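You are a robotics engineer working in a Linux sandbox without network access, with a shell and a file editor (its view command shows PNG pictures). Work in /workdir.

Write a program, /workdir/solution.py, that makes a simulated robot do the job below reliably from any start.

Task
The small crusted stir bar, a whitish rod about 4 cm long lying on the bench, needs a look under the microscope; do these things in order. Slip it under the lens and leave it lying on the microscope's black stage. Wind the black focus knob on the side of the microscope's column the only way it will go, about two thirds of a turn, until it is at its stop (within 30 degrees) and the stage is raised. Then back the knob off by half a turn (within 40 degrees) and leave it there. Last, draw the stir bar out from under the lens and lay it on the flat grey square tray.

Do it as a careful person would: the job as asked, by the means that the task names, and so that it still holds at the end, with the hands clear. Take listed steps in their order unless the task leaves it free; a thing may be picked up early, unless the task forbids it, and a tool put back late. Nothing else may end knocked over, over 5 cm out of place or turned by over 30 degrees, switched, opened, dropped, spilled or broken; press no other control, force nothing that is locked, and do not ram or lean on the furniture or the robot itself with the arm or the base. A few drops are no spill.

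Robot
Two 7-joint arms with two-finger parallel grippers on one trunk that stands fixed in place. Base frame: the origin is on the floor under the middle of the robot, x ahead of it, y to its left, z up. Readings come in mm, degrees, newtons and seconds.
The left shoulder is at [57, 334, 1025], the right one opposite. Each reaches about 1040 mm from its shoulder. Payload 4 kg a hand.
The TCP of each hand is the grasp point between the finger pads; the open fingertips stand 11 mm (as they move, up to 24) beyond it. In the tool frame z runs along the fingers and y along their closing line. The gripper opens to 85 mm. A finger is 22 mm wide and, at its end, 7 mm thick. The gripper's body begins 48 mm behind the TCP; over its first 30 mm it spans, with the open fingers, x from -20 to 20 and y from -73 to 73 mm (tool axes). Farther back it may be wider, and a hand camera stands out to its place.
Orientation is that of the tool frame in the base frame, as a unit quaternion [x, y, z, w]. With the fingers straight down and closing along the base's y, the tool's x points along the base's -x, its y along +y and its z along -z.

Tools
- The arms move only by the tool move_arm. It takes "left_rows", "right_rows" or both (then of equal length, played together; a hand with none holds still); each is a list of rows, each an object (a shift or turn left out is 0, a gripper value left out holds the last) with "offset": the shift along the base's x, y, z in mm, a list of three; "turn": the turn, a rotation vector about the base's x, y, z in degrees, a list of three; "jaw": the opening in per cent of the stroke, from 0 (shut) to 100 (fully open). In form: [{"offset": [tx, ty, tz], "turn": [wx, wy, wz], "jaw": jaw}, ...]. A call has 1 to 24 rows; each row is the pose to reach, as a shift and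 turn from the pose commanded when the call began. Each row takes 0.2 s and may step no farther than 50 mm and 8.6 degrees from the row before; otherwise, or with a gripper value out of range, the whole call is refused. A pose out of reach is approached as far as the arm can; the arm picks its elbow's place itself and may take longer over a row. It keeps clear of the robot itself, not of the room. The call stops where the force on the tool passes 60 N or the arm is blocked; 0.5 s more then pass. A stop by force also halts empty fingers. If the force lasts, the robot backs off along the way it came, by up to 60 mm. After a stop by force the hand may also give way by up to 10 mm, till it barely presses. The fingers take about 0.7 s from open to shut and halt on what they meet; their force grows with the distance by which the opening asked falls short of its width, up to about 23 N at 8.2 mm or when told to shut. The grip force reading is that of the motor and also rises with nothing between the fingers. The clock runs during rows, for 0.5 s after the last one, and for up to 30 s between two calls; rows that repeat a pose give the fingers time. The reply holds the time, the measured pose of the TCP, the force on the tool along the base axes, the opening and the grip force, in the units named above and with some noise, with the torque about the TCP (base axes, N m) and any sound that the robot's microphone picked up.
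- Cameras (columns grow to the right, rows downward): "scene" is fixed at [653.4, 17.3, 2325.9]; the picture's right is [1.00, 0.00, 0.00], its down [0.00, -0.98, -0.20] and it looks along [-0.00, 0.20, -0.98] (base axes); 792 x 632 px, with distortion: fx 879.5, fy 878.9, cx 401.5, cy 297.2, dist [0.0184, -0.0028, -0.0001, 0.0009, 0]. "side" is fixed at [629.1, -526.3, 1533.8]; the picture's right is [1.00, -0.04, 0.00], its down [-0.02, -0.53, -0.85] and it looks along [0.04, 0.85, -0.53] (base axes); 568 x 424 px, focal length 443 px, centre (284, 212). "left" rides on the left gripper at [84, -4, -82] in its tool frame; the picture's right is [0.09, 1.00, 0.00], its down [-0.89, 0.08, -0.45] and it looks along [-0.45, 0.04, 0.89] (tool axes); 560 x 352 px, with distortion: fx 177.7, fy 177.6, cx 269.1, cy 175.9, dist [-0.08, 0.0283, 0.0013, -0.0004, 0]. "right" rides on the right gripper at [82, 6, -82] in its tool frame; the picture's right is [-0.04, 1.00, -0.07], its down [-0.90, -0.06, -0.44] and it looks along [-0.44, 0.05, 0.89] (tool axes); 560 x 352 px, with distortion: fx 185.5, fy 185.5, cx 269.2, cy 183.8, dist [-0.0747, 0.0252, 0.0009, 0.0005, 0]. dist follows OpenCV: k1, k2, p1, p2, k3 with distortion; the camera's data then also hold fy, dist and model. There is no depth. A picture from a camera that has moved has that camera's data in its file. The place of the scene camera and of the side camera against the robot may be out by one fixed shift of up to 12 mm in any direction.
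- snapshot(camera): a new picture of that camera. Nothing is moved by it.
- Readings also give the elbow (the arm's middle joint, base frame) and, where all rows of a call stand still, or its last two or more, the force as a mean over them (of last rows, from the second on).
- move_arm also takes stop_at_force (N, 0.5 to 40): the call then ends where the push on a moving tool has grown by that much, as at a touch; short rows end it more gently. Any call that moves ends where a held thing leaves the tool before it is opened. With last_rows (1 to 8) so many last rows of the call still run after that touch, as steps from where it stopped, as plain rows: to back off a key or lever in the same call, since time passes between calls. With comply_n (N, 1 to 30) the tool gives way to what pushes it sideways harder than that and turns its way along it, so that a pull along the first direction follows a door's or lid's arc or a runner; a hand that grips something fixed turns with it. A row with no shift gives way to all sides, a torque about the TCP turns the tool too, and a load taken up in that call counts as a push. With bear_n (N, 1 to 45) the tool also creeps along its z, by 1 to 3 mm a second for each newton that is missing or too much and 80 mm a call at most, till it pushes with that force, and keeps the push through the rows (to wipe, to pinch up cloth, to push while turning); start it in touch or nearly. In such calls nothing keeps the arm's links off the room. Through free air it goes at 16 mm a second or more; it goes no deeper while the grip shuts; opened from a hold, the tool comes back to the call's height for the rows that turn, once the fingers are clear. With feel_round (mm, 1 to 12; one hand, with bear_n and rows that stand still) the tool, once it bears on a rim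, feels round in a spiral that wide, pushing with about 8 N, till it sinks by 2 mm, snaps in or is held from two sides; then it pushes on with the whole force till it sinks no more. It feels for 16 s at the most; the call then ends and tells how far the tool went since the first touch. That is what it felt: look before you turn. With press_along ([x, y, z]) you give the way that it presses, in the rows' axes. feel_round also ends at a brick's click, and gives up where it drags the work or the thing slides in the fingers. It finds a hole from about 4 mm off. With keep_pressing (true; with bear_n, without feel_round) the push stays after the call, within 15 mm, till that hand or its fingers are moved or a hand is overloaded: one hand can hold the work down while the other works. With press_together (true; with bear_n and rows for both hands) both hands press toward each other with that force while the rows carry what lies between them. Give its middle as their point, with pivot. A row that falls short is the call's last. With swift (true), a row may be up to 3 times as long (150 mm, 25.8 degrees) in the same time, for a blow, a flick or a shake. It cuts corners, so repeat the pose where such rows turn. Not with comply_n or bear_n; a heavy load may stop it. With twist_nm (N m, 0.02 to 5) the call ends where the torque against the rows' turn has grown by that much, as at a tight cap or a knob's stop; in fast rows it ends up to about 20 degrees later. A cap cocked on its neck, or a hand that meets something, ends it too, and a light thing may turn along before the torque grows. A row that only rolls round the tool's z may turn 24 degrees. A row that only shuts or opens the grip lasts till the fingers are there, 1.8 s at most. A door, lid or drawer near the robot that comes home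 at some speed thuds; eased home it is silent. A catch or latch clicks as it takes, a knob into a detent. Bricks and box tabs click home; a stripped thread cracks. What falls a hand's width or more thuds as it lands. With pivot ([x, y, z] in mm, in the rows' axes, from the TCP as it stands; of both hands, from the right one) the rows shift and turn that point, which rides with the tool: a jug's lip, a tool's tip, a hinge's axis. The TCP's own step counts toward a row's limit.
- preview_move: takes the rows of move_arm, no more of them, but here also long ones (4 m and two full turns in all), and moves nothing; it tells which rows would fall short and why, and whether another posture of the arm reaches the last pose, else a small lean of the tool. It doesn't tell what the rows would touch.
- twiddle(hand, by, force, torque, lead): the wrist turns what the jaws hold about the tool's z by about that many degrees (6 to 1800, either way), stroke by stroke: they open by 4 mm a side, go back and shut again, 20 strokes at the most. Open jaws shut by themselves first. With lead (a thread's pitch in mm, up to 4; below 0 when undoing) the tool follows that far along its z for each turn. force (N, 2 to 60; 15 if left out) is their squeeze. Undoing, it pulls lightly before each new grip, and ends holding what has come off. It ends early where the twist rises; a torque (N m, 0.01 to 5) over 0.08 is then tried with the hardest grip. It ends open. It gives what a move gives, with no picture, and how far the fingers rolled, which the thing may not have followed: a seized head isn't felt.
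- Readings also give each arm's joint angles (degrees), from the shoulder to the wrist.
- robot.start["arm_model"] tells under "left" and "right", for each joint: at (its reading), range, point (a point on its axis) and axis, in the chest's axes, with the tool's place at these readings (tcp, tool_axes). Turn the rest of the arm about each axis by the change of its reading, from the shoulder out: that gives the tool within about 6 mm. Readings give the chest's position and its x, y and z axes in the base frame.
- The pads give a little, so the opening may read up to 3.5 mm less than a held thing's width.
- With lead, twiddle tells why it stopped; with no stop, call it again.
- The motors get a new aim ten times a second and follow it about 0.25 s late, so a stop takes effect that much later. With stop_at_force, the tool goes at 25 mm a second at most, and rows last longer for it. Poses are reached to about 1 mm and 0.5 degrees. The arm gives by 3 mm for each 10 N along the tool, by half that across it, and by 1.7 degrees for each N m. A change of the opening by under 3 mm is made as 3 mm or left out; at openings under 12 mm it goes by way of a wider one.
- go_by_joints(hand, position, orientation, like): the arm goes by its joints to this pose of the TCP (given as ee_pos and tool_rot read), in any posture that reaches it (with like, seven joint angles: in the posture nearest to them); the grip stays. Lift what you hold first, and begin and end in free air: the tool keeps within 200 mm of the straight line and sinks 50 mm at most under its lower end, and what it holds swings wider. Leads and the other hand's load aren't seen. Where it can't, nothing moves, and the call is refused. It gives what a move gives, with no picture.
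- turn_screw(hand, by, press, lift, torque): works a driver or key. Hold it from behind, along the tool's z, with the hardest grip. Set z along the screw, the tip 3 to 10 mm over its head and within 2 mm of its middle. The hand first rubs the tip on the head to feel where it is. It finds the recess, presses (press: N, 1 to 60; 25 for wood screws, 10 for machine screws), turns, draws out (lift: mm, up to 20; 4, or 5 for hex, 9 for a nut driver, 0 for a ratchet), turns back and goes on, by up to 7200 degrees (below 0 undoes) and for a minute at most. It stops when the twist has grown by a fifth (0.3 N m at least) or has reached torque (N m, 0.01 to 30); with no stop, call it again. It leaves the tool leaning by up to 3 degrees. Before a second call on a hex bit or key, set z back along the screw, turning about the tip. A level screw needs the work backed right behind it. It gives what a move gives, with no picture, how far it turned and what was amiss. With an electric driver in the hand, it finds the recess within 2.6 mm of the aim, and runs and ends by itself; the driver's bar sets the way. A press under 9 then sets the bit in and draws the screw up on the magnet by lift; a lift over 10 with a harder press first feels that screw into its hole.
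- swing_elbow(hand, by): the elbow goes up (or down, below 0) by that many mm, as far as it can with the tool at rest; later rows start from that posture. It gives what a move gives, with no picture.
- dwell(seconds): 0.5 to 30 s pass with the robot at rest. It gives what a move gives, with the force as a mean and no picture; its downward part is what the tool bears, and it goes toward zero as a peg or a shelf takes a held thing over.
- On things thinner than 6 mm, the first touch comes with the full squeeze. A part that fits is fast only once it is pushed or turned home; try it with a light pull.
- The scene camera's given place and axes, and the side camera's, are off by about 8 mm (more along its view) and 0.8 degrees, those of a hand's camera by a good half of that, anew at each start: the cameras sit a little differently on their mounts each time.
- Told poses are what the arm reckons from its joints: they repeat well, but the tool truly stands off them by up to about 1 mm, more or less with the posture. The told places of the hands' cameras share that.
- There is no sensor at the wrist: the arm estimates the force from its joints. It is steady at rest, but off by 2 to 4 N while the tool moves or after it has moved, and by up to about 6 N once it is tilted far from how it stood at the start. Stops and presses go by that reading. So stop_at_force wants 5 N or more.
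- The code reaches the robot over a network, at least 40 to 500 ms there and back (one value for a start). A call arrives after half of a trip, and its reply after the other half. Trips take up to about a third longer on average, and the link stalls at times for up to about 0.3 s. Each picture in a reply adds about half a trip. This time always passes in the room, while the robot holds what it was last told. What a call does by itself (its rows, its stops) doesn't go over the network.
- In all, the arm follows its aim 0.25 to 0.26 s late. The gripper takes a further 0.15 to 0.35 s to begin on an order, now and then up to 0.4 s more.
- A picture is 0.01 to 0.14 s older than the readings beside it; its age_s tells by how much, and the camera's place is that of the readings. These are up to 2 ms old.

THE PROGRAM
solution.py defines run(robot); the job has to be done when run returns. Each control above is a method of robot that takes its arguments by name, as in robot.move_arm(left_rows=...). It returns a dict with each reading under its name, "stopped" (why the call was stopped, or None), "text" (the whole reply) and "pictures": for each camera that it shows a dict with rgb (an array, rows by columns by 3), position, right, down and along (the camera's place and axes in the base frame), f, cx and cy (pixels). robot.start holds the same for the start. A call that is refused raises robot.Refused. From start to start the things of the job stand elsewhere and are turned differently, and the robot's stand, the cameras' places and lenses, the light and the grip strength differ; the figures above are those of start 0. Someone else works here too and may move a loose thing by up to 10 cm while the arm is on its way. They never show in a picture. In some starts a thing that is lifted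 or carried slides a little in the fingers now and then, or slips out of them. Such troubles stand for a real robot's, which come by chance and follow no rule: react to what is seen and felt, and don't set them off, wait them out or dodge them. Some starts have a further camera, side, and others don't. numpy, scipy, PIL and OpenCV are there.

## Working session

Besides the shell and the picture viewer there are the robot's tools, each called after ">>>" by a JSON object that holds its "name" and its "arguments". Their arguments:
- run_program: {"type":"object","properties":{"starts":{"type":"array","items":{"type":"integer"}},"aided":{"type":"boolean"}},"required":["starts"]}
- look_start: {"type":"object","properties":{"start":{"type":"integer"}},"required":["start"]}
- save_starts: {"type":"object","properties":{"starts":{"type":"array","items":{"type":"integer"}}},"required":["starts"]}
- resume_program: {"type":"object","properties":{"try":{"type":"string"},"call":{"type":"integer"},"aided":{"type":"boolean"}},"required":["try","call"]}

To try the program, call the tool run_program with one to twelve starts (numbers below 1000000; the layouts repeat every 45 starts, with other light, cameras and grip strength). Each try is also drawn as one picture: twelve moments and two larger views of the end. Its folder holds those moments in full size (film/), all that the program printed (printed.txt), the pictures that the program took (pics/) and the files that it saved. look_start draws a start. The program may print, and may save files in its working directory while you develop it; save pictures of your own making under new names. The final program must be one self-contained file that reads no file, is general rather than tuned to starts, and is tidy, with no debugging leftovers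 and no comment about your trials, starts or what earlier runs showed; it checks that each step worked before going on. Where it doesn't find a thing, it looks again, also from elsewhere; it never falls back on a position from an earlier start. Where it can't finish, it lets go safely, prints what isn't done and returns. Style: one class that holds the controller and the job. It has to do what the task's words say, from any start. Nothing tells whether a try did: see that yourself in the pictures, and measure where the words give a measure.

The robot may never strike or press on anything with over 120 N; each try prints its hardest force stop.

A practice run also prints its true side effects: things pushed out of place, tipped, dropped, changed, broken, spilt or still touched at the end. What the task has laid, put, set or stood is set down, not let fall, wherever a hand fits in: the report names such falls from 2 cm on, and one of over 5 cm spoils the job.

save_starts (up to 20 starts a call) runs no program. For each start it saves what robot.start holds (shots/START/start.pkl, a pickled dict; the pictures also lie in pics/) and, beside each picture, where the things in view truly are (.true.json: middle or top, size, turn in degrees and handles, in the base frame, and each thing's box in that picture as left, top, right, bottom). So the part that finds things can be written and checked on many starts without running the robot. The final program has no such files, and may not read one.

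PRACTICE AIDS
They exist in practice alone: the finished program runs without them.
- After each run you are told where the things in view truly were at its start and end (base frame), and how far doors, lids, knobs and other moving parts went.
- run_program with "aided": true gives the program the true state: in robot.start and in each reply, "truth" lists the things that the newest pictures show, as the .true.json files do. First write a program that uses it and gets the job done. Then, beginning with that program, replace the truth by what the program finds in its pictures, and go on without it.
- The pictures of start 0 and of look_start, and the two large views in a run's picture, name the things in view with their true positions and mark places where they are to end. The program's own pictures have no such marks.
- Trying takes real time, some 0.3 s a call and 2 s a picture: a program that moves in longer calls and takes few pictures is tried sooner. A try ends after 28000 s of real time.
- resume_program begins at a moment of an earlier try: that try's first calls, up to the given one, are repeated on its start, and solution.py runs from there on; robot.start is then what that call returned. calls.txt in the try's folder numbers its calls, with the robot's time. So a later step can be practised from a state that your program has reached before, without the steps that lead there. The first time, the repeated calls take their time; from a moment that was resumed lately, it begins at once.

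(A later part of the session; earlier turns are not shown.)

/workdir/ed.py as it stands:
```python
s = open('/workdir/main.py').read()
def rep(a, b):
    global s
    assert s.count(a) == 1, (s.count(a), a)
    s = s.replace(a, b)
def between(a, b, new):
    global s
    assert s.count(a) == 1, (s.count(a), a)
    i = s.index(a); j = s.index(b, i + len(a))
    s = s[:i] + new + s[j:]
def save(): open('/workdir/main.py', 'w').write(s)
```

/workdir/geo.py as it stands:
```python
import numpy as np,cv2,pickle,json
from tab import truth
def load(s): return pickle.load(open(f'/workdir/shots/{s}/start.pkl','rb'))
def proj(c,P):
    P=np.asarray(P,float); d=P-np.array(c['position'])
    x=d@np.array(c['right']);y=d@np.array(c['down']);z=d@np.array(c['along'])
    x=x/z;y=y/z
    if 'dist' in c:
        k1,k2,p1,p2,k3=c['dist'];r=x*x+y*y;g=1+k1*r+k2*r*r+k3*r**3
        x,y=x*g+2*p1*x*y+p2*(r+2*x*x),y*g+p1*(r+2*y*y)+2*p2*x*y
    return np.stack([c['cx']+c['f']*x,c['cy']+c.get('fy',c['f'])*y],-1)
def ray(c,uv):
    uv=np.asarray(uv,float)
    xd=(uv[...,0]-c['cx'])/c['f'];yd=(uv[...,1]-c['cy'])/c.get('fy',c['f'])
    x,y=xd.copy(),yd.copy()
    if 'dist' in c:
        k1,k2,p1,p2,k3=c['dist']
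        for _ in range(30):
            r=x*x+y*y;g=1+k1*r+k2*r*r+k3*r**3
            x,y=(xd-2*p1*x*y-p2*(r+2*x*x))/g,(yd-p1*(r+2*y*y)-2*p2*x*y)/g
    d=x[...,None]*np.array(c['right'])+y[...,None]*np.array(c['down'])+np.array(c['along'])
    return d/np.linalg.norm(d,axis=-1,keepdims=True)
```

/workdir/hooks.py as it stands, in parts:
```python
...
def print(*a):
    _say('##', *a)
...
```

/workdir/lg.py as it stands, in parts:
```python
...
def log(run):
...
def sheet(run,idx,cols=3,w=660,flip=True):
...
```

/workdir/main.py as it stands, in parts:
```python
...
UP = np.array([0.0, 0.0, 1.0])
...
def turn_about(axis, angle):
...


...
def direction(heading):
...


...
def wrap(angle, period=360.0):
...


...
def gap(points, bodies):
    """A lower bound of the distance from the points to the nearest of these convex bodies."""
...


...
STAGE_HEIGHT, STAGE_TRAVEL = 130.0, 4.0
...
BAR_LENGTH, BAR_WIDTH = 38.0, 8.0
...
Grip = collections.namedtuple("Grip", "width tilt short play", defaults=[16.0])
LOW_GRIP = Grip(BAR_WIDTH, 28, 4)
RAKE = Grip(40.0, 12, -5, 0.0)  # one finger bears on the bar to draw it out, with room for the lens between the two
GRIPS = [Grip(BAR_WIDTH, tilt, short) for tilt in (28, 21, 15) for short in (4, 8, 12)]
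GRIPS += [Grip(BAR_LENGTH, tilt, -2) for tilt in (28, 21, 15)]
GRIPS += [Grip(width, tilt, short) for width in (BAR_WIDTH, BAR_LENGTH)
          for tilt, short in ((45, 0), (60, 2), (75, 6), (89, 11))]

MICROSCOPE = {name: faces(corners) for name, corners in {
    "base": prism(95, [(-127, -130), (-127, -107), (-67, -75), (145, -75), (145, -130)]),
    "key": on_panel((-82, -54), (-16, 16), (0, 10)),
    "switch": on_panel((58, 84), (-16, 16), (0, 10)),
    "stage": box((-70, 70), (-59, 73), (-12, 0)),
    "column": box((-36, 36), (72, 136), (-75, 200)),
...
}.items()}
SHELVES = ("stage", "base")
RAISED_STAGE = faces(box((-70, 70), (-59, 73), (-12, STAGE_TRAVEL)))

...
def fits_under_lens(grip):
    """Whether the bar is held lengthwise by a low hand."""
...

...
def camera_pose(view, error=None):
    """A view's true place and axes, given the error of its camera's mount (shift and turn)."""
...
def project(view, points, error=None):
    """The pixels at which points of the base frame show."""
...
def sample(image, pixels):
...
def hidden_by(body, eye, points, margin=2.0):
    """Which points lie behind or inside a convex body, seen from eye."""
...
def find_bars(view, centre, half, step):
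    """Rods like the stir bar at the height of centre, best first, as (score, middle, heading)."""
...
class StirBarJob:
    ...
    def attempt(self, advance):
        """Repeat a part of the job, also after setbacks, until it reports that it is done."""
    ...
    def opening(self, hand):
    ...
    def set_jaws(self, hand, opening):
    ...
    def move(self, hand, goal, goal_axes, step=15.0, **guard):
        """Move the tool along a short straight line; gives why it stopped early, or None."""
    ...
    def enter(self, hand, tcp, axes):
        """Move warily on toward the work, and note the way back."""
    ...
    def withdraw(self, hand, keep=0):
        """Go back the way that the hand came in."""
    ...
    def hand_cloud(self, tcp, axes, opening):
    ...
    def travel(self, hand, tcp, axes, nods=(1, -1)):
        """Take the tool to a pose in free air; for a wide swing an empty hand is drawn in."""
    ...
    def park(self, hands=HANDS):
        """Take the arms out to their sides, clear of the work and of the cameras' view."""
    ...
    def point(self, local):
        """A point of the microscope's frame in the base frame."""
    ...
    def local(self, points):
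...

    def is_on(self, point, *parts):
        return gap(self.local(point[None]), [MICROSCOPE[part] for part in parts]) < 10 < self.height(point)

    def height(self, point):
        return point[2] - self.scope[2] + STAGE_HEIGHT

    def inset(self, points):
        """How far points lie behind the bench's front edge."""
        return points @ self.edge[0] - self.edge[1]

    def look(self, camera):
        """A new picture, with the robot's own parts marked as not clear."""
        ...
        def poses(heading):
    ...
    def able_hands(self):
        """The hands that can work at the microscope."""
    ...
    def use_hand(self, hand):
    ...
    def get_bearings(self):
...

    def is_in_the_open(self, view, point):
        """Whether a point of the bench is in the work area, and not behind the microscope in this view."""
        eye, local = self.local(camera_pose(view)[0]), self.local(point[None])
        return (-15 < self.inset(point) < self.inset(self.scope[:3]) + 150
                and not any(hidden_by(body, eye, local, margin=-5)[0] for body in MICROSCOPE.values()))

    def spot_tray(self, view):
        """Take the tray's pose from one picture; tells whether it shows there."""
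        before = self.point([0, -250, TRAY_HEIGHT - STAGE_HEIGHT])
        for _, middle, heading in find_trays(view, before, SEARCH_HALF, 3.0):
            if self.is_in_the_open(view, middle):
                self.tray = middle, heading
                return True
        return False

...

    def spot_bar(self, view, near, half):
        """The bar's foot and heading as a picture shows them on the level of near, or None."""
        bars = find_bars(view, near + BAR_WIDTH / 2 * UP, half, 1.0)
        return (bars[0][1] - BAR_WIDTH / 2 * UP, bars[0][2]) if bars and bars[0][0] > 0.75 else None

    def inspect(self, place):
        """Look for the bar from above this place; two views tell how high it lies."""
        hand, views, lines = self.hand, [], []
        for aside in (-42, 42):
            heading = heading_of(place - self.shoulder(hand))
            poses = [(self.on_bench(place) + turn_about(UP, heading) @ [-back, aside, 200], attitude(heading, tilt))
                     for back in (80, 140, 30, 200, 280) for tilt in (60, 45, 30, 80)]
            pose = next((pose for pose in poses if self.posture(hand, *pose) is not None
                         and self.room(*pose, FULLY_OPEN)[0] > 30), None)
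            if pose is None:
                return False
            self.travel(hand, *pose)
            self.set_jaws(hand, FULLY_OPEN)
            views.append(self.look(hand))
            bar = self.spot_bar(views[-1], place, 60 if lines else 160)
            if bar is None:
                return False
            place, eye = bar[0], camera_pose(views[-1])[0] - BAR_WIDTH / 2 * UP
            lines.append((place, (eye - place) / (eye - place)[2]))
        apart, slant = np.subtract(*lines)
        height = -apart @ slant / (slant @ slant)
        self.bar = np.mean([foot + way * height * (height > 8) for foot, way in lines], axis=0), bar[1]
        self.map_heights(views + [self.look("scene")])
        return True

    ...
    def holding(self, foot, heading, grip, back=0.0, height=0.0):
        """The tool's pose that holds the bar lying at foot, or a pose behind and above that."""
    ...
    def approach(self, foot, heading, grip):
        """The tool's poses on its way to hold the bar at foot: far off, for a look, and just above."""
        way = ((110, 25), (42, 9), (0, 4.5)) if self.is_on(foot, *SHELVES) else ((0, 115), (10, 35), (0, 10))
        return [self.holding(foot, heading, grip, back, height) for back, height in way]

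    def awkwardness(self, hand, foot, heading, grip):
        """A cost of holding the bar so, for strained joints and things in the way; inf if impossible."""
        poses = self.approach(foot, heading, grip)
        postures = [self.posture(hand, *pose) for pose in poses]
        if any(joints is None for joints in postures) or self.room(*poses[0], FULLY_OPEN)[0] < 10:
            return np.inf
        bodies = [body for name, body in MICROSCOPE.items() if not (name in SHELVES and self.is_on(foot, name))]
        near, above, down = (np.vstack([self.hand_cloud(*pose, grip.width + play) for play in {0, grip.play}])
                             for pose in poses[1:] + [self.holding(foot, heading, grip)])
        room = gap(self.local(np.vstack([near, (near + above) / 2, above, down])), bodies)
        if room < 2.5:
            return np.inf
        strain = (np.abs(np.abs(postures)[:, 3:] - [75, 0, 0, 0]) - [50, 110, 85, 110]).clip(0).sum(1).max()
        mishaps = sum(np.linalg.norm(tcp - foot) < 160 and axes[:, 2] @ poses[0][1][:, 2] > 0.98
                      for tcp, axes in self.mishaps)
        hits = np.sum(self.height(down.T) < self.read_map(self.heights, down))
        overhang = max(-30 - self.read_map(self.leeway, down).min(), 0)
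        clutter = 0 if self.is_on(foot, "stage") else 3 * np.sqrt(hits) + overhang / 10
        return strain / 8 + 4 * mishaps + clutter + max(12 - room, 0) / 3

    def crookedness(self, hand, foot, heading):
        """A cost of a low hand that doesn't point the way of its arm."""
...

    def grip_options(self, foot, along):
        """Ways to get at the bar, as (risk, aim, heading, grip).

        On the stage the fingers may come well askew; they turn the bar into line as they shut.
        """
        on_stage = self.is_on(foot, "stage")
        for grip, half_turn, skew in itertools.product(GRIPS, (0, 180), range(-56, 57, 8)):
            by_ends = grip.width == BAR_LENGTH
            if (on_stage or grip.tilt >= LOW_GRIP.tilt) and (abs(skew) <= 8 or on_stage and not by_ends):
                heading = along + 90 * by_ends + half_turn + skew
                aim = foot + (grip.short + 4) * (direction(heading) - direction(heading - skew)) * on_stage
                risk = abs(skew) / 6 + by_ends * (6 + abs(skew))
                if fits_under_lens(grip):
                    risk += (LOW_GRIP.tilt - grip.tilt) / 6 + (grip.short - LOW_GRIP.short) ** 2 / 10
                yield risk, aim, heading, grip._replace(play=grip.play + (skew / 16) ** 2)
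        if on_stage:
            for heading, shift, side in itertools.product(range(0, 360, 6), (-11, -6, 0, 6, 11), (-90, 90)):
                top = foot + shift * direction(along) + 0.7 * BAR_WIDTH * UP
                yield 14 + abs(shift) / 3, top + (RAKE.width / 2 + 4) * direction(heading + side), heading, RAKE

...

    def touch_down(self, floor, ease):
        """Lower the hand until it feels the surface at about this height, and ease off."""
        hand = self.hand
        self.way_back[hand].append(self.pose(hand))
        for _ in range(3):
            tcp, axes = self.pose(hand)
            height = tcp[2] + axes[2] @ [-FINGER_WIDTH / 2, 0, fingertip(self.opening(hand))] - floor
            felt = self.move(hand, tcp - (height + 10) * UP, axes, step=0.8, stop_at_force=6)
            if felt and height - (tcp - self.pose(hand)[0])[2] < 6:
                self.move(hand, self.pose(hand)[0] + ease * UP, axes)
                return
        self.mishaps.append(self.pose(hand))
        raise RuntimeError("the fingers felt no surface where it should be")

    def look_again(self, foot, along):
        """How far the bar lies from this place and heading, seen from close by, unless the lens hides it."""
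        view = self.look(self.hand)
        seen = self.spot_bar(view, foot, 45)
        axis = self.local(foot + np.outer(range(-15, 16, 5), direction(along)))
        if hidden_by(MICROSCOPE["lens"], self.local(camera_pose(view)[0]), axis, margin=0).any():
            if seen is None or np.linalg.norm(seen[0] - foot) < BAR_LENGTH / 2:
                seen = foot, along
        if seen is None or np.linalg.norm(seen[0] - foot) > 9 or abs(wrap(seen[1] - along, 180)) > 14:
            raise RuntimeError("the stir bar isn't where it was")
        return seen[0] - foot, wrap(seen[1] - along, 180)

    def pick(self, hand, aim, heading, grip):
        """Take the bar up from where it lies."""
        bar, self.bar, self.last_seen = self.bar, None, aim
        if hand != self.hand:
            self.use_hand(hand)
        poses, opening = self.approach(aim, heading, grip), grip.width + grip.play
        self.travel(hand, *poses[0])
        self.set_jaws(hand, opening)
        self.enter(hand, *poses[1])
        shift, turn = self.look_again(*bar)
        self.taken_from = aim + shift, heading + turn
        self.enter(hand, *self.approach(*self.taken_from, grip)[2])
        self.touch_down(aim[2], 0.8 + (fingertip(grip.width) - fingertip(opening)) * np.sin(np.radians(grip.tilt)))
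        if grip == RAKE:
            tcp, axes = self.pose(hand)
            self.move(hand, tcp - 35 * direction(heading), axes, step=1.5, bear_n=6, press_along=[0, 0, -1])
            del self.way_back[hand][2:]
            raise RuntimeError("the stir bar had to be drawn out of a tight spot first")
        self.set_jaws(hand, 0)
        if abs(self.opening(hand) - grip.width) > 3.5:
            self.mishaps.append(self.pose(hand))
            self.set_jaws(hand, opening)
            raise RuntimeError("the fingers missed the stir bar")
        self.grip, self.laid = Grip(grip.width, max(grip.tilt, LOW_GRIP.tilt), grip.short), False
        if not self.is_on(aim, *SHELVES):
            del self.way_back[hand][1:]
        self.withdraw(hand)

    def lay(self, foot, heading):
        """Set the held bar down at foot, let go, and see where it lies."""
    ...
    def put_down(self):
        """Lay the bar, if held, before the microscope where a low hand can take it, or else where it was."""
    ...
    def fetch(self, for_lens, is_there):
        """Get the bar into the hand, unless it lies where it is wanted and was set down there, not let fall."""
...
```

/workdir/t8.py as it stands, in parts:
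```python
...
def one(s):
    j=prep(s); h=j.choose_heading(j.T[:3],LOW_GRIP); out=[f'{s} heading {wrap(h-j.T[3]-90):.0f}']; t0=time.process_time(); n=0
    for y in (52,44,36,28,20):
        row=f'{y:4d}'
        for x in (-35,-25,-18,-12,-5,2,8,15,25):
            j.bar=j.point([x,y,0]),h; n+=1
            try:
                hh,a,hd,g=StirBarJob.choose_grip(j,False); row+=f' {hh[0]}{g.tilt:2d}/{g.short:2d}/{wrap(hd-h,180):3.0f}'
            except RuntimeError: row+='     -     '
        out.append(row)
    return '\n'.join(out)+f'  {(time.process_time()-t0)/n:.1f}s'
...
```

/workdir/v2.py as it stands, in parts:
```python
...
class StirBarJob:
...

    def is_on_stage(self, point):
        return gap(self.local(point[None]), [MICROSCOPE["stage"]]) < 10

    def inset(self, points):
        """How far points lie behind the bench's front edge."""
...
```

```bash
cd /workdir && export OMP_NUM_THREADS=1 OPENBLAS_NUM_THREADS=1; python3 - <<'E'
from ed import *
between("        bodies = [body for name, body in MICROSCOPE.items() if not (name in SHELVES", "        if room < 2.5:", '''        near, above, down = (np.vstack([self.hand_cloud(*pose, grip.width + play) for play in {0, grip.play}])
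                             for pose in poses[1:] + [self.holding(foot, heading, grip)])
        whole = self.local(np.vstack([near, (near + above) / 2, above, down]))
        rear = whole[np.linalg.norm(whole - self.local(foot), axis=1) > 80]
        room = min(gap(rear if name in SHELVES and self.is_on(foot, name) else whole, [body])
                   for name, body in MICROSCOPE.items())
''')
save()
E
sed -i 's/(52,44,36,28,20)/(52,46,38)/; s/(-35,-25,-18,-12,-5,2,8,15,25)/(-60,-45,-35,-25,-18,-12,-5,2,8,15,35,60)/' t8.py; timeout 550 python3 t8.py 0 19 6 25 | sed 's/ \([0-9]\)/\1/g; s/  */ /g'
```

```text
0 heading -0
 52 l28/4/ -8 l21/4/-24 l21/4/-32 l15/12/-32 l12/-5/-33 - - - r15/8/56 l15/4/48 l21/4/32 l28/4/ 8
 46 l28/4/ -8 l21/4/-24 l21/4/-32 l15/4/-32 l12/-5/-33 l12/-5/-15 - - r15/4/56 l15/4/48 l15/4/24 l28/4/ 8
 38 l28/4/ -8 l15/4/ -8 l15/4/-16 l15/4/-32 l15/4/-40 l12/-5/ -9 l12/-5/-21 r12/-5/69 l12/-5/21 l15/4/48 l15/4/16 l28/4/ 8 2.4s
19 heading -0
 52 l28/4/ -8 l21/4/-24 l15/4/-32 l15/12/-32 - - - - r15/8/56 r15/4/48 l21/4/32 l28/4/ 8
 46 l28/4/ -8 l21/4/-24 l21/4/-32 l15/4/-32 l12/-5/ -5 l12/-5/-11 r12/-5/73 r12/-5/67 r15/4/56 r15/4/48 l15/4/24 l28/4/ 8
 38 l28/4/ -8 l15/4/ -8 l15/4/-16 l15/4/-24 l15/8/-32 l12/-5/-11 l12/-5/-23 l12/-5/25 l12/-5/19 l15/8/40 l15/4/16 l28/4/ 8 3.3s
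6 heading9
 52 r28/4/-16 r15/12/-24 r15/12/-32 - - - - r15/8/56 r15/4/48 r21/4/40 r21/4/24 r28/4/ 0
 46 r28/4/-16 r15/4/-24 r15/4/-32 r12/-5/-13 r12/-5/71 r12/-5/65 r12/-5/59 r15/4/56 r15/4/48 r21/4/40 r21/4/24 r28/4/ 0
 38 r15/4/ -8 r15/4/-16 r15/8/-24 r15/8/-32 r12/-5/-13 r12/-5/65 r12/-5/65 r15/4/56 r15/4/48 r15/4/32 r15/4/ 8 r28/4/ 0 2.4s
25 heading3
 52 l28/4/ -8 l21/4/-24 l21/4/-40 l21/4/-48 l15/4/-48 l12/-5/-42 - - l15/12/48 l21/4/48 l21/4/32 l21/4/ 0
 46 l28/4/ -8 l21/4/-24 l21/4/-32 l21/4/-48 l21/4/-48 l15/8/-56 r12/-5/66 l12/-5/60 l15/4/56 l21/4/48 l21/4/32 l28/4/ 0
 38 l15/4/ 0 l15/4/-16 l15/4/-24 l15/4/-32 l15/4/-40 l15/8/-48 l12/-5/-24 l12/-5/24 l15/8/48 l15/4/48 l15/4/16 l28/4/ 8 3.2s
```

```bash
cd /workdir && export OMP_NUM_THREADS=1 OPENBLAS_NUM_THREADS=1; python3 - <<'E'
from ed import *
between("RAKE = Grip(", "GRIPS = [Grip(BAR_WIDTH", '')
rep('''(75, 6), (89, 11))]
''', '''(75, 6), (89, 11))]
# One finger bears on the bar to draw it out from behind the lens, which has room between the two.
RAKES = [Grip(width, tilt, -5, 0.0) for width in (40.0, 52.0) for tilt in (12, 16, 20)]
''')
between("    def grip_options(self, foot, along):", "    def touch_down(self", '''    def ways_to_grip(self, foot, along):
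        """Holds on the bar, as (risk, aim, heading, grip).

        On the stage the fingers may come well askew; they turn the bar into line as they shut.
        """
        on_stage = self.is_on(foot, "stage")
        for grip, half_turn, skew in itertools.product(GRIPS, (0, 180), range(-56, 57, 8)):
            by_ends = grip.width == BAR_LENGTH
            if (on_stage or grip.tilt >= LOW_GRIP.tilt) and (abs(skew) <= 8 or on_stage and not by_ends):
                heading = along + 90 * by_ends + half_turn + skew
                aim = foot + (grip.short + 4) * (direction(heading) - direction(heading - skew)) * on_stage
                risk = abs(skew) / 6 + by_ends * (6 + abs(skew))
                if fits_under_lens(grip):
                    risk += (LOW_GRIP.tilt - grip.tilt) / 6 + (grip.short - LOW_GRIP.short) ** 2 / 10
                yield risk, aim, heading, grip._replace(play=grip.play + (skew / 16) ** 2)

    def ways_to_rake(self, foot, along):
        """Ways to set one fingertip on the bar, as (risk, aim, heading, grip)."""
        for rake, skew, shift, side in itertools.product(RAKES, range(-78, 79, 6), (-12, -6, 0, 6, 12), (-90, 90)):
            top, heading = foot + shift * direction(along) + 0.7 * BAR_WIDTH * UP, self.scope[3] + 90 + skew
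            yield abs(shift) / 3, top + (rake.width / 2 + 4) * direction(heading + side), heading, rake

    def choose_grip(self, for_lens):
        """The easiest way to get at the bar, as (hand, aim, heading, grip)."""
        for ways in (self.ways_to_grip, self.ways_to_rake):
            options = []
            for hand, (risk, aim, heading, grip) in itertools.product(self.able_hands(), ways(*self.bar)):
                cost = risk + self.awkwardness(hand, aim, heading, grip) + 6 * (hand != self.hand)
                cost += self.crookedness(hand, aim, heading) * np.cos(np.radians(grip.tilt))
                if not fits_under_lens(grip):
                    cost += 2.5 if for_lens else 0.7
                options.append((cost, hand, aim, heading, grip))
            cost, *choice = min(options, key=lambda option: option[0])
            if cost < np.inf:
                return choice
        self.bar = None
        raise RuntimeError("there is no way to take hold of the stir bar")

''')
rep("if grip == RAKE:", "if grip in RAKES:")
save()
E
sed -i 's/(52,46,38)/(52,46)/; s/(-60,-45,-35,-25,-18,-12,-5,2,8,15,35,60)/(-25,-18,-12,-5,2)/' t8.py; timeout 550 python3 t8.py 0 19 6 25 | sed 's/  */ /g'
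cat > x2.py <<'E'
def EXPERIMENT(job):
    def where():
        job.look(job.hand); t = _TRUTH['crusted stir bar']
        return job.local(np.array(t['centre'])).round().astype(int).tolist()[:2], round(wrap(t['yaw'] - job.scope[3] - 90, 180))
    job.get_bearings(); first = job.hand
    pick0 = job.pick
    def pick(hand, aim, heading, grip):
        if job.is_on(aim, 'stage'): print(' true', *where(), 'seen', job.local(job.bar[0]).round()[:2], round(wrap(job.bar[1] - job.scope[3] - 90, 180)), hand[0], round(wrap(heading - job.scope[3] - 90)), tuple(grip[:3]))
        pick0(hand, aim, heading, grip)
    job.pick = pick
    for x, y in TARGETS:
        if job.hand != first:
            job.put_down(); job.use_hand(first)
        if job.grip: job.put_down()
        def low():
            job.fetch(True, lambda f: False)
            if fits_under_lens(job.grip): return True
            job.put_down()
        job.attempt(low)
        foot = job.point([x, -12, 0]); h = job.scope[3] + 90
        job.travel(job.hand, *job.approach(foot, h, job.grip)[0]); job.lay(foot, h)
        g = Grip(0., 15, 24, 0.); job.set_jaws(job.hand, 0)
        for p in job.approach(foot, h, g): job.enter(job.hand, *p)
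        job.touch_down(foot[2], 1.2)
        p, A = job.pose(job.hand); d = min(y + 17, 56)
        job.move(job.hand, p + d * direction(h), A, step=4)
        if y + 17 > d:
            job.move(job.hand, p + (d - 15) * direction(h), A); job.move(job.hand, p + (d + 3) * direction(h), A, step=20)
        job.withdraw(job.hand); job.bar = None
        try: job.attempt(lambda: job.fetch(False, lambda f: False))
        except RuntimeError as e: print('gave up', e); return
        job.look(job.hand); p, A = job.pose(job.hand); print('held', (np.array(_TRUTH['crusted stir bar']['centre']) - p) @ A, job.opening(job.hand))
    job.put_down(); job.park()
TARGETS = [(-5, 45), (12, 45), (-18, 45), (2, 28)]
E
cat main.py hooks.py x2.py > solution.py
```

```text
0 heading -0
 52 l15/12/-32 l12/-5/-30 l12/-5/-36 - - 
 46 l15/ 4/-32 l15/12/-40 l12/-5/-12 l12/-5/-18 r12/-5/ 66 4.8s
19 heading -0
 52 l15/12/-32 l12/-5/-30 r12/-5/ 78 r12/-5/ 72 r12/-5/ 72
 46 l15/ 4/-32 l12/-5/-30 l12/-5/-12 l12/-5/-18 r12/-5/ 72 7.6s
6 heading 9
 52 - - r12/-5/ 69 r12/-5/ 63 r15/ 8/ 56
 46 r12/-5/ -9 r12/-5/-15 r12/-5/ 69 r12/-5/ 63 r15/ 4/ 56 5.5s
25 heading 3
 52 l21/ 4/-48 l15/ 4/-48 l15/12/-56 l12/-5/-45 r12/-5/ 69
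 46 l21/ 4/-48 l21/ 4/-48 l15/ 8/-56 l12/-5/-45 r12/-5/ 69 5.0s
```

>>> {"name": "run_program", "arguments": {"starts": [34,6], "aided": true}}

```text
start 34: the program crashed; ended at 427 s after 214 calls; force stops 0; side effects: crusted bar is still touched; crusted bar doesn't lie flat; picture: runs/014_start34/film.png
truly, at the start (base frame, mm): crusted stir bar middle [674.0, -86.0, 855.0], turned -11.0 degrees; microscope stage top [876.0, -9.0, 981.0], turned -113.0 degrees; microscope focus knob middle [949.0, -98.0, 1001.0], turned to -0.0 degrees (shut 0.0, open 240.0); slide tray top [567.0, -57.0, 855.0], turned -18.0 degrees; purple lens cloth middle [547.0, -224.0, 854.0], its own corners [[495.0, -294.0, 857.0], [611.0, -275.0, 854.0], [598.0, -157.0, 856.0], [481.0, -177.0, 854.0]], 100% lying open; slide tray middle [567.0, -57.0, 854.0], turned -18.0 degrees; agar plate middle [535.0, 275.0, 859.0], turned -106.0 degrees; electroporation cuvette middle [530.0, -470.0, 876.0], turned -126.0 degrees
truly, at the end (base frame, mm): crusted stir bar middle [710.0, 180.0, 859.0], turned 38.0 degrees; microscope stage top [876.0, -9.0, 981.0], turned -113.0 degrees; microscope focus knob middle [949.0, -98.0, 1001.0], turned to -0.0 degrees (shut 0.0, open 240.0); slide tray top [567.0, -57.0, 855.0], turned -18.0 degrees; microscope capture key middle [806.0, 95.0, 887.0], slid to -0.0 (shut 0.0, open 2.0); agar plate middle [751.0, 338.0, 874.0], turned -2.0 degrees; agar plate middle [751.0, 341.0, 890.0], turned 35.0 degrees; agar plate middle [751.0, 341.0, 859.0], turned -39.0 degrees; agar plate middle [535.0, 275.0, 859.0], turned -106.0 degrees; microscope power switch middle [750.0, -33.0, 888.0], turned to -10.0 degrees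 (shut -10.0, open 10.0); slide tray middle [567.0, -57.0, 854.0], turned -18.0 degrees; microscope stage carriage middle [888.0, -14.0, 970.0], slid to -0.0 (shut 0.0, open 4.0); agar plate middle [883.0, 382.0, 859.0], turned 1.0 degrees; agar plate middle [884.0, 382.0, 890.0], turned 75.0 degrees; agar plate middle [882.0, 385.0, 874.0], turned 38.0 degrees; agar plate middle [882.0, 383.0, 921.0], turned 149.0 degrees
truly, parts that move: microscope focus knob turns from 0 (shut) to 240 (open) degrees: -0 at the start, -0 to -0 on the way, -0 at the end; colony counter power switch turns from -10 (shut) to 10 (open) degrees: -10 at the start, -10 to -10 on the way, -10 at the end; electroporator voltage dial turns from 0 (shut) to 240 (open) degrees: 0 at the start, 0 to 0 on the way, 0 at the end; electroporator pulse key slides from 0 (shut) to 2 (open) mm: -0 at the start, -0 to -0 on the way, -0 at the end; electroporator power switch turns from -10 (shut) to 10 (open) degrees: -10 at the start, -10 to -10 on the way, -10 at the end; microscope capture key slides from 0 (shut) to 2 (open) mm: -0 at the start, -0 to -0 on the way, -0 at the end; microscope power switch turns from -10 (shut) to 10 (open) degrees: -10 at the start, -10 to -10 on the way, -10 at the end; microscope stage carriage slides from 0 (shut) to 4 (open) mm: -0 at the start, -0 to -0 on the way, -0 at the end
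 true [-5, 44] 1 seen [-4. 43.] 0 l -24 (52.0, 12, -5)
Trying again: the stir bar had to be drawn out of a tight spot first.
 true [-29, -16] -2 seen [-28. -16.] -1 l -1 (8.0, 28, 4)
held [-6.  -0.5 26.2] 8.4
 true [12, 44] 0 seen [14. 43.] -2 r 46 (8.0, 15, 4)
held [-5.2 -0.2 33.3] 8.4
Traceback (most recent call last):
  File "solution.py", line 1361, in run
    EXPERIMENT(job) if 'EXPERIMENT' in globals() else job.run()
    ~~~~~~~~~~^^^^^
  File "solution.py", line 1378, in EXPERIMENT
    job.put_down(); job.use_hand(first)
    ~~~~~~~~~~~~^^
  File "solution.py", line 1134, in put_down
    self.lay(foot, heading)
    ~~~~~~~~^^^^^^^^^^^^^^^
  File "solution.py", line 1107, in lay
    self.touch_down(foot[2], 0.6)
    ~~~~~~~~~~~~~~~^^^^^^^^^^^^^^
  File "solution.py", line 1060, in touch_down
    raise RuntimeError("the fingers felt no surface where it should be")
RuntimeError: the fingers felt no surface where it should be

start 6: the program ran to its end; ended at 859 s after 429 calls; force stops 0; side effects: none; picture: runs/014_start6/film.png
truly, at the start (base frame, mm): crusted stir bar middle [624.0, -223.0, 847.0], turned 126.0 degrees; microscope stage top [710.0, -624.0, 973.0], turned -158.0 degrees; microscope focus knob middle [701.0, -739.0, 993.0], turned to -0.0 degrees (shut 0.0, open 240.0); slide tray top [448.0, -453.0, 847.0], turned -32.0 degrees; slide tray middle [448.0, -453.0, 846.0], turned -32.0 degrees; purple lens cloth middle [324.0, -550.0, 846.0], its own corners [[238.0, -564.0, 848.0], [335.0, -631.0, 846.0], [407.0, -537.0, 847.0], [310.0, -470.0, 846.0]], 100% lying open; microscope power switch middle [603.0, -553.0, 879.0], turned to -10.0 degrees (shut -10.0, open 10.0); microscope stage carriage middle [715.0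, -637.0, 962.0], slid to -0.0 (shut 0.0, open 4.0); microscope middle [714.0, -633.0, 1073.0], turned -158.0 degrees; microscope capture key middle [733.0, -501.0, 878.0], slid to -0.0 (shut 0.0, open 2.0); electroporation cuvette middle [235.0, -700.0, 867.0], turned -144.0 degrees; agar plate middle [682.0, -165.0, 850.0], turned -172.0 degrees
truly, at the end (base frame, mm): crusted stir bar middle [744.0, -658.0, 977.0], turned 111.0 degrees; microscope stage top [710.0, -624.0, 973.0], turned -158.0 degrees; microscope focus knob middle [701.0, -739.0, 993.0], turned to -0.0 degrees (shut 0.0, open 240.0); slide tray top [448.0, -453.0, 847.0], turned -32.0 degrees; microscope stage carriage middle [715.0, -637.0, 962.0], slid to -0.0 (shut 0.0, open 4.0); microscope middle [714.0, -633.0, 1073.0], turned -158.0 degrees; microscope power switch middle [603.0, -553.0, 879.0], turned to -10.0 degrees (shut -10.0, open 10.0); microscope capture key middle [733.0, -501.0, 878.0], slid to -0.0 (shut 0.0, open 2.0); microscope plug middle [811.0, -794.0, 993.0], turned -136.0 degrees; microscope cord middle [789.0, -775.0, 875.0]; agar plate middle [945.0, -461.0, 912.0], turned 161.0 degrees; agar plate middle [947.0, -459.0, 897.0], turned 124.0 degrees; agar plate middle [947.0, -461.0, 881.0], turned 87.0 degrees; agar plate middle [945.0, -459.0, 866.0], turned 50.0 degrees; agar plate middle [947.0, -461.0, 850.0], turned 13.0 degrees; slide tray middle [448.0, -453.0, 846.0], turned -32.0 degrees
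truly, parts that move: microscope focus knob turns from 0 (shut) to 240 (open) degrees: -0 at the start, -0 to -0 on the way, -0 at the end; microscope power switch turns from -10 (shut) to 10 (open) degrees: -10 at the start, -10 to -10 on the way, -10 at the end; microscope stage carriage slides from 0 (shut) to 4 (open) mm: -0 at the start, -0 to -0 on the way, -0 at the end; microscope capture key slides from 0 (shut) to 2 (open) mm: -0 at the start, -0 to -0 on the way, -0 at the end; electroporator voltage dial turns from 0 (shut) to 240 (open) degrees: 0 at the start, 0 to 0 on the way, 0 at the end; electroporator pulse key slides from 0 (shut) to 2 (open) mm: -0 at the start, -0 to -0 on the way, -0 at the end; electroporator lid turns from 0 (shut) to 92 (open) degrees: -0 at the start, -0 to -0 on the way, -0 at the end; electroporator power switch turns from -10 (shut) to 10 (open) degrees: -10 at the start, -10 to -10 on the way, -10 at the end
 true [-5, 45] 0 seen [-6. 45.] 3 r 78 (52.0, 12, -5)
Trying again: the stir bar had to be drawn out of a tight spot first.
 true [36, 38] -3 seen [36. 39.] -3 r 21 (8.0, 15, 4)
held [-7.5 -0.  27.3] 8.6
 true [13, 43] 2 seen [14. 44.] 2 r 50 (8.0, 21, 4)
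held [-4.7 -0.7 34.5] 8.6
 true [-18, 44] -1 seen [-18.  45.] -2 r 0 (40.0, 12, -5)
Trying again: the stir bar isn't where it was.
 true [-18, 44] -1 seen [-18.  44.] -2 r 0 (40.0, 12, -5)
Trying again: the stir bar isn't where it was.
 true [-18, 44] -1 seen [-18.  45.] -2 r 0 (40.0, 12, -5)
Trying again: the stir bar isn't where it was.
 true [-18, 44] -1 seen [-18.  43.] -2 r 0 (40.0, 12, -5)
Trying again: the stir bar isn't where it was.
 true [-18, 44] -1 seen [-18.  44.] -2 r 0 (40.0, 12, -5)
Trying again: the stir bar isn't where it was.
 true [-18, 44] -1 seen [-18.  44.] -2 r 0 (40.0, 12, -5)
Trying again: the stir bar isn't where it was.
 true [-18, 44] -1 seen [-18.  45.] -2 r 0 (40.0, 12, -5)
Trying again: the stir bar isn't where it was.
 true [-18, 44] -1 seen [-18.  44.] -1 r 0 (40.0, 12, -5)
Trying again: the stir bar isn't where it was.
 true [-18, 44] -1 seen [-18.  44.] -1 r 0 (40.0, 12, -5)
Trying again: the stir bar isn't where it was.
 true [-18, 44] -1 seen [-18.  43.] -2 r 0 (40.0, 12, -5)
Trying again: the stir bar isn't where it was.
 true [-18, 44] -1 seen [-18.  44.] -1 r 0 (40.0, 12, -5)
Trying again: the stir bar isn't where it was.
 true [-18, 44] -1 seen [-18.  44.] -1 r 0 (40.0, 12, -5)
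Trying again: the stir bar isn't where it was.
gave up too many setbacks
```

```bash
cd /workdir; python3 -c "
from lg import *
L=log('014_start6'); i=[k for k,e in enumerate(L) if 'look_again' in e['tag']]
sheet('014_start6',[i[-1]],1,900)"; grep -A1 "look.*look_again" runs/014_start6/trace.txt | tail -2 | cut -c1-200; grep "touch_down" runs/014_start34/trace.txt | tail -3 | sed 's/  */ /g' | cut -c1-120;  grep "pick/move" runs/014_start*/trace.txt | sed 's/  */ /g' | cut -c1-250
```

```text
  look 80 right EXPERIMENT/pick/pick/look_again
  find_bars [(0.8, [740.3, -682.8, 978.7], -136), (0.59, [746.4, -667.4, 978.7], 117)] (0.0s)
 422.1 r EXPERIMENT/put_down/lay/touch_down/move [688.2 163.6 879.4] F [-1. 2.9 2.7] T [-0.43, 0.01, -0.53] w 8.4 q [ 38
 424.5 r EXPERIMENT/put_down/lay/touch_down/move [688.3 163.8 879.2] F [-0.6 2.3 2.1] T [-0.29, -0.12, -0.3] w 8.4 q [ 3
 426.8 r EXPERIMENT/put_down/lay/touch_down/move [688. 163.5 879. ] F [-0.2 2. 2.2] T [-0.18, 0.01, -0.15] w 8.4 q [ 38 
runs/014_start34/trace.txt: 200.6 l EXPERIMENT/pick/pick/move [ 852.2 -6.7 1004.1] F [ 2.4 -1.3 6. ] T [-0.27, -0.23, -0.22] w 52.1 q [ 10 55 -2 73 58 -39 -41] ez 1264 
runs/014_start6/trace.txt: 228.5 r EXPERIMENT/pick/pick/move [ 682.8 -639.3 995.4] F [0.7 0.9 6.5] T [-0.48, -0.02, 0.05] w 52.3 q [-51 48 -3 94 77 -63 -36] ez 1306 
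```

View /workdir/my/v.png

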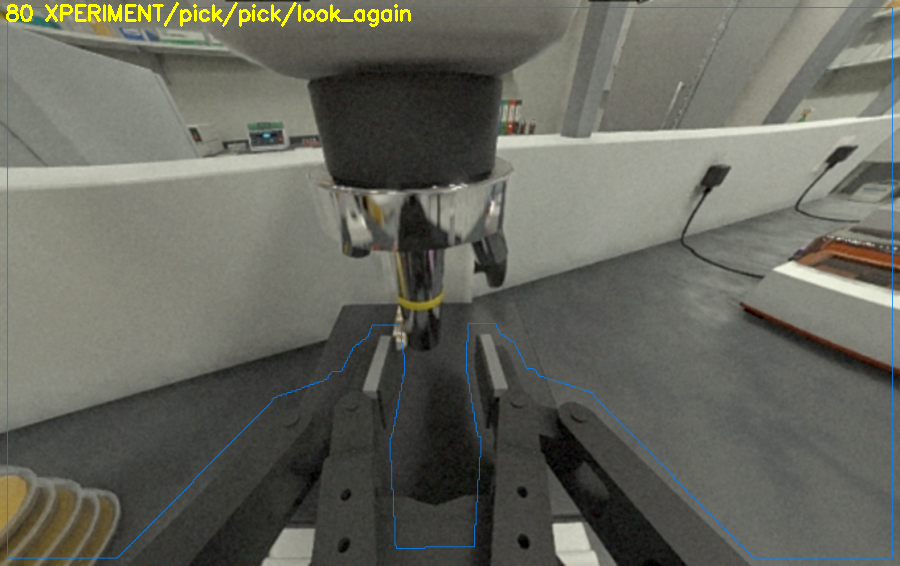

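```bash
cd /workdir && export OMP_NUM_THREADS=1 OPENBLAS_NUM_THREADS=1; python3 - <<'E'
from ed import *
between("    def spot_bar(self, view, near, half):", "    def inspect(self, place):", '''    def is_hidden(self, view, points):
        """Whether the lens or the robot hides any of these points in a view."""
        behind_lens = hidden_by(MICROSCOPE["lens"], self.local(camera_pose(view)[0]), self.local(points), margin=0)
        return behind_lens.any() or sample(view["clear"], project(view, points)).min() < 0.99

    def spot_bar(self, view, near, half):
        """The bar's foot and heading as a picture shows them on the level of near, or None."""
        for score, middle, heading in find_bars(view, near + BAR_WIDTH / 2 * UP, half, 1.0):
            if score > 0.75 and not self.is_hidden(view, middle[None]):
                return middle - BAR_WIDTH / 2 * UP, heading
        return None

''')
between("    def look_again(self, foot, along):", "    def pick(self", '''    def look_again(self, foot, along):
        """How far the bar lies from this place and heading, seen from close by, unless it is hidden there."""
        view = self.look(self.hand)
        seen = self.spot_bar(view, foot, 45)
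        shift, turn = (seen[0] - foot, wrap(seen[1] - along, 180)) if seen else (np.zeros(3), 0.0)
        axis = foot + np.outer(range(-15, 16, 5), direction(along))
        if self.is_hidden(view, axis) and np.linalg.norm(shift) < BAR_LENGTH / 2:
            return np.zeros(3), 0.0
        if not seen or np.linalg.norm(shift) > 9 or abs(turn) > 14:
            self.mishaps.append(self.pose(self.hand))
            raise RuntimeError("the stir bar isn't where it was")
        return shift, turn

''')
rep("4 * mishaps", "2 * mishaps ** 2")
rep('''    def touch_down(self, floor, ease):
        """Lower the hand until it feels the surface at about this height, and ease off."""''', '''    def touch_down(self, floor, slack, ease):
        """Lower the hand until it feels a touch with its fingertips within slack of this height, and ease off."""''')
rep("[0])[2] < 6:", "[0])[2] < slack:")
rep("self.touch_down(aim[2], 0.8 +", "self.touch_down(aim[2], 6, 0.8 +")
rep("self.touch_down(foot[2], 0.6)", "self.touch_down(foot[2], 12, 0.6)")
save()
E
sed -i 's/def touch_down(self, floor, ease)/def touch_down(self, *a)/' mock.py; awk 'length>120{print FNR": "$0}' main.py
cat > t11.py <<'E'
from lg import *
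import glob,os
out=[]
for r in sorted(glob.glob('runs/013_*')):
    for e in log(os.path.basename(r)):
        if e['tag'].endswith(('look_again','/lay')):
            j=StirBarJob.__new__(StirBarJob); j.scope=e['scope']; j.readings=e['state']; p,A=j.pose(e['cam']); tip=p+A@[-11,0,24]
            st=j.local(tip)[2]>-20; u=A[:,2]*[1,1,0]; u/=np.linalg.norm(u)
            near=tip+u*(46 if st else 14); near[2]=j.scope[2]-(0 if st else 128)
            b=j.spot_bar(e['view'],near,45); B=find_bars(e['view'],near+4*UP,45,1.)
            out.append(e['tag'][-3:]+('S' if st else 'B')+(':-' if b is None else ':%.2f'%B[0][0]+'H'*int(j.is_hidden(e['view'],b[0]+np.outer(range(-15,16,5),direction(b[1]))))))
    print(r[-3:],*out); out=[]
E
python3 t11.py; grep -h "lay/touch_down" runs/013*/trace.txt | grep -o "stopped in row [0-9]*" | awk '{print $4}' | sort -n | tr '\n' ' '
```

```text
137 ainB:1.18 ainB:1.17 layB:1.16 ainB:1.18 layS:1.16 ainS:1.16 ainB:1.00 layB:1.04
140 ainB:1.15 layS:1.16 ainS:1.16 layB:0.95
143 ainB:1.12 layB:1.12 ainB:1.19 layS:1.16 ainS:1.17 layB:1.11
148 ainB:1.17 layS:1.18 ainS:1.18 layB:0.79
149 ainB:1.16 layS:1.16 ainS:1.15 ainS:1.19 ainB:0.94 ainB:0.90 layB:0.94
157 ainB:1.16 layB:1.11 ainB:1.09 layS:1.15 ainS:1.16 layB:1.05
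162 ainB:1.18 layB:1.15 ainB:1.18 layS:1.16 ainS:1.16 layB:1.11
163 ainB:1.18 layS:1.17 ainS:1.17 layB:0.91
165 ainB:1.14 layS:1.15 ainS:0.87
173 ainB:1.18 layB:1.13 ainB:1.18 layS:1.17 ainS:1.17 layB:1.07
12 13 13 15 15 15 15 15 16 16 16 16 17 17 17 17 17 17 17 18 18 18 19 19 
```

```bash
cd /workdir && export OMP_NUM_THREADS=1 OPENBLAS_NUM_THREADS=1; cat > t12.py <<'E'
from lg import *
import glob,os,re,ast
for r in sorted(glob.glob('runs/01[123]_*')):
    T=open(r+'/trace.txt').read().split('\n'); out=[]
    sc=[l for l in T if 'fit_microscope 4' in l][0]; sc=np.array(sc.split('[')[1].split(']')[0].split(),float)
    for a,b in zip(T,T[1:]):
        if a.startswith('  look') and a.endswith('/inspect') and 'find_bars' in b:
            B=ast.literal_eval(b.split('find_bars')[1].rsplit('(',1)[0].strip())
            out.append('%.2f'%(B[0][0] if B else 0)+''.join('(%.2f@%d,%d)'%(s,*((np.array(p)-sc[:3])@turn_about(UP,sc[3]))[:2]) for s,p,h in B[1:] if s>.4))
    print(r[-3:],*out)
E
python3 t12.py
```

```text
109 1.16 1.17
115 1.19(0.67@-440,-380)(0.65@-407,-390) 1.19(0.54@-281,-336) 1.15(0.62@-439,-381)(0.60@-407,-390) 1.19
123 1.17 1.15
t90 1.15(0.67@-62,-118)(0.61@-91,-87) 1.15(0.72@-84,-101)
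t97 1.16 1.15
rt3 1.04(0.51@-58,-118) 1.07 1.10(0.70@-100,-105)(0.56@-85,-118) 1.09 1.00(0.67@-99,-107)(0.58@-85,-119) 0.96 1.09(0.69@-100,-105)(0.60@-86,-117) 1.06
t34 1.16(0.71@53,-111) 1.19 1.18 1.18 1.10(0.50@64,-120) 1.08 0.00 1.18(0.80@-119,-461) 1.18
t43 1.15(0.82@-76,-111) 1.16 1.17(0.62@-99,-106)(0.62@-88,-116) 1.17 1.15(0.58@-99,-106)(0.56@-88,-115) 1.15 1.04(0.65@-99,-107)(0.59@-89,-117) 1.04
137 1.15(0.57@-86,-102)(0.54@-174,-438) 1.16 1.16 1.17 1.16 1.12
140 1.19(0.62@-92,-52) 1.18
143 1.16 1.17
148 1.14 1.13
149 1.18(0.52@-281,-485) 1.18 1.10 1.05 1.06 1.03
157 1.15 1.17
162 1.16 1.18
163 1.17(0.59@65,-77) 1.17
165 1.18(0.62@-71,-113) 1.18
173 1.17 1.18
```

```bash
cd /workdir && export OMP_NUM_THREADS=1 OPENBLAS_NUM_THREADS=1; python3 - <<'E'
from ed import *
import ed
between("    def is_hidden(self, view, points):", "    def spot_bar(self", '')
between("    def is_in_the_open(self, view, point):", "    def spot_tray(self, view):", '''    def is_in_the_open(self, view, points):
        """Whether points lie in the work area, with neither the microscope nor the robot before them in this view."""
        points = np.atleast_2d(points)
        eye, inset = self.local(camera_pose(view)[0]), self.inset(points)
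        return (-15 < inset.min() and inset.max() < self.inset(self.scope[:3]) + 150
                and sample(view["clear"], project(view, points)).min() > 0.99
                and not any(hidden_by(body, eye, self.local(points), margin=0).any() for body in MICROSCOPE.values()))

''')
rep("not self.is_hidden(view, middle[None])", "self.is_in_the_open(view, middle)")
rep("axis = foot + np.outer(", "axis = foot + BAR_WIDTH / 2 * UP + np.outer(")
rep("if self.is_hidden(view, axis) and", "if not self.is_in_the_open(view, axis) and")
rep('SHELVES = ("stage", "base")\n', '')
ed.s = ed.s.replace('*SHELVES', '"stage"')
rep('''        room = min(gap(rear if name in SHELVES and self.is_on(foot, name) else whole, [body])
                   for name, body in MICROSCOPE.items())
''', '''        on_stage = self.is_on(foot, "stage")
        room = min(gap(rear if on_stage and name == "stage" else whole, [body]) for name, body in MICROSCOPE.items())
''')
rep('clutter = 0 if self.is_on(foot, "stage") else', 'clutter = 0 if on_stage else')
between("    def is_on(self, point, *parts):", "    def height(self, point):", '''    def is_on_stage(self, point):
        return gap(self.local(point[None]), [MICROSCOPE["stage"]]) < 35

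''')
import re
ed.s = re.sub(r'self\.is_on\(([^,]+), "stage"\)', r'self.is_on_stage(\1)', ed.s)
between("    def height(self, point):", "    def inset(self", '')
rep("self.height(down.T) <", "self.local(down)[:, 2] + STAGE_HEIGHT <")
save()
E
grep -n "is_on(\|self.height(" main.py; awk 'length>120{print FNR": "$0}' main.py; sed -i 's/int(j.is_hidden(e\[.view.\],b\[0\]/int(not j.is_in_the_open(e["view"],b[0]+4*UP/; s/j.readings=e\[.state.\];/j.readings=e["state"]; j.edge=(direction(0),0);/' t11.py; python3 t11.py | tr ' ' '\n' | grep -E "H|:-" | wc -l; python3 mock.py 7 30 | cut -c1-200
sed -i 's/job.touch_down(foot\[2\], 1.2)/job.touch_down(foot[2], 6, 1.2)/; s/^TARGETS.*/TARGETS = [(-18, 45), (-24, 45), (2, 28), (-2, 18), (-12, 38)]/' x2.py; cat main.py hooks.py x2.py > solution.py; cp main.py v5.py
```

```text
0
7 r n55 f1 [124.  93. 113.] rE45(0) lay[-100, -230](0) rS28(0) det2 lay[0, 0](3) knob 16 [-16, 28] q[-121.   72.   59.] rS28(3) lay[94, -224](0) 9s
30 l n70 f0 [115.  77. 110.] lE28(3) lay[-100, -230](1) lS28(0) det2 lay[0, 0](3) det14 det8 knob 16 [-16, 28] q[-104.   50.   17.] det8 det2 lS28(3) lay[54, -316](0) 11s
```

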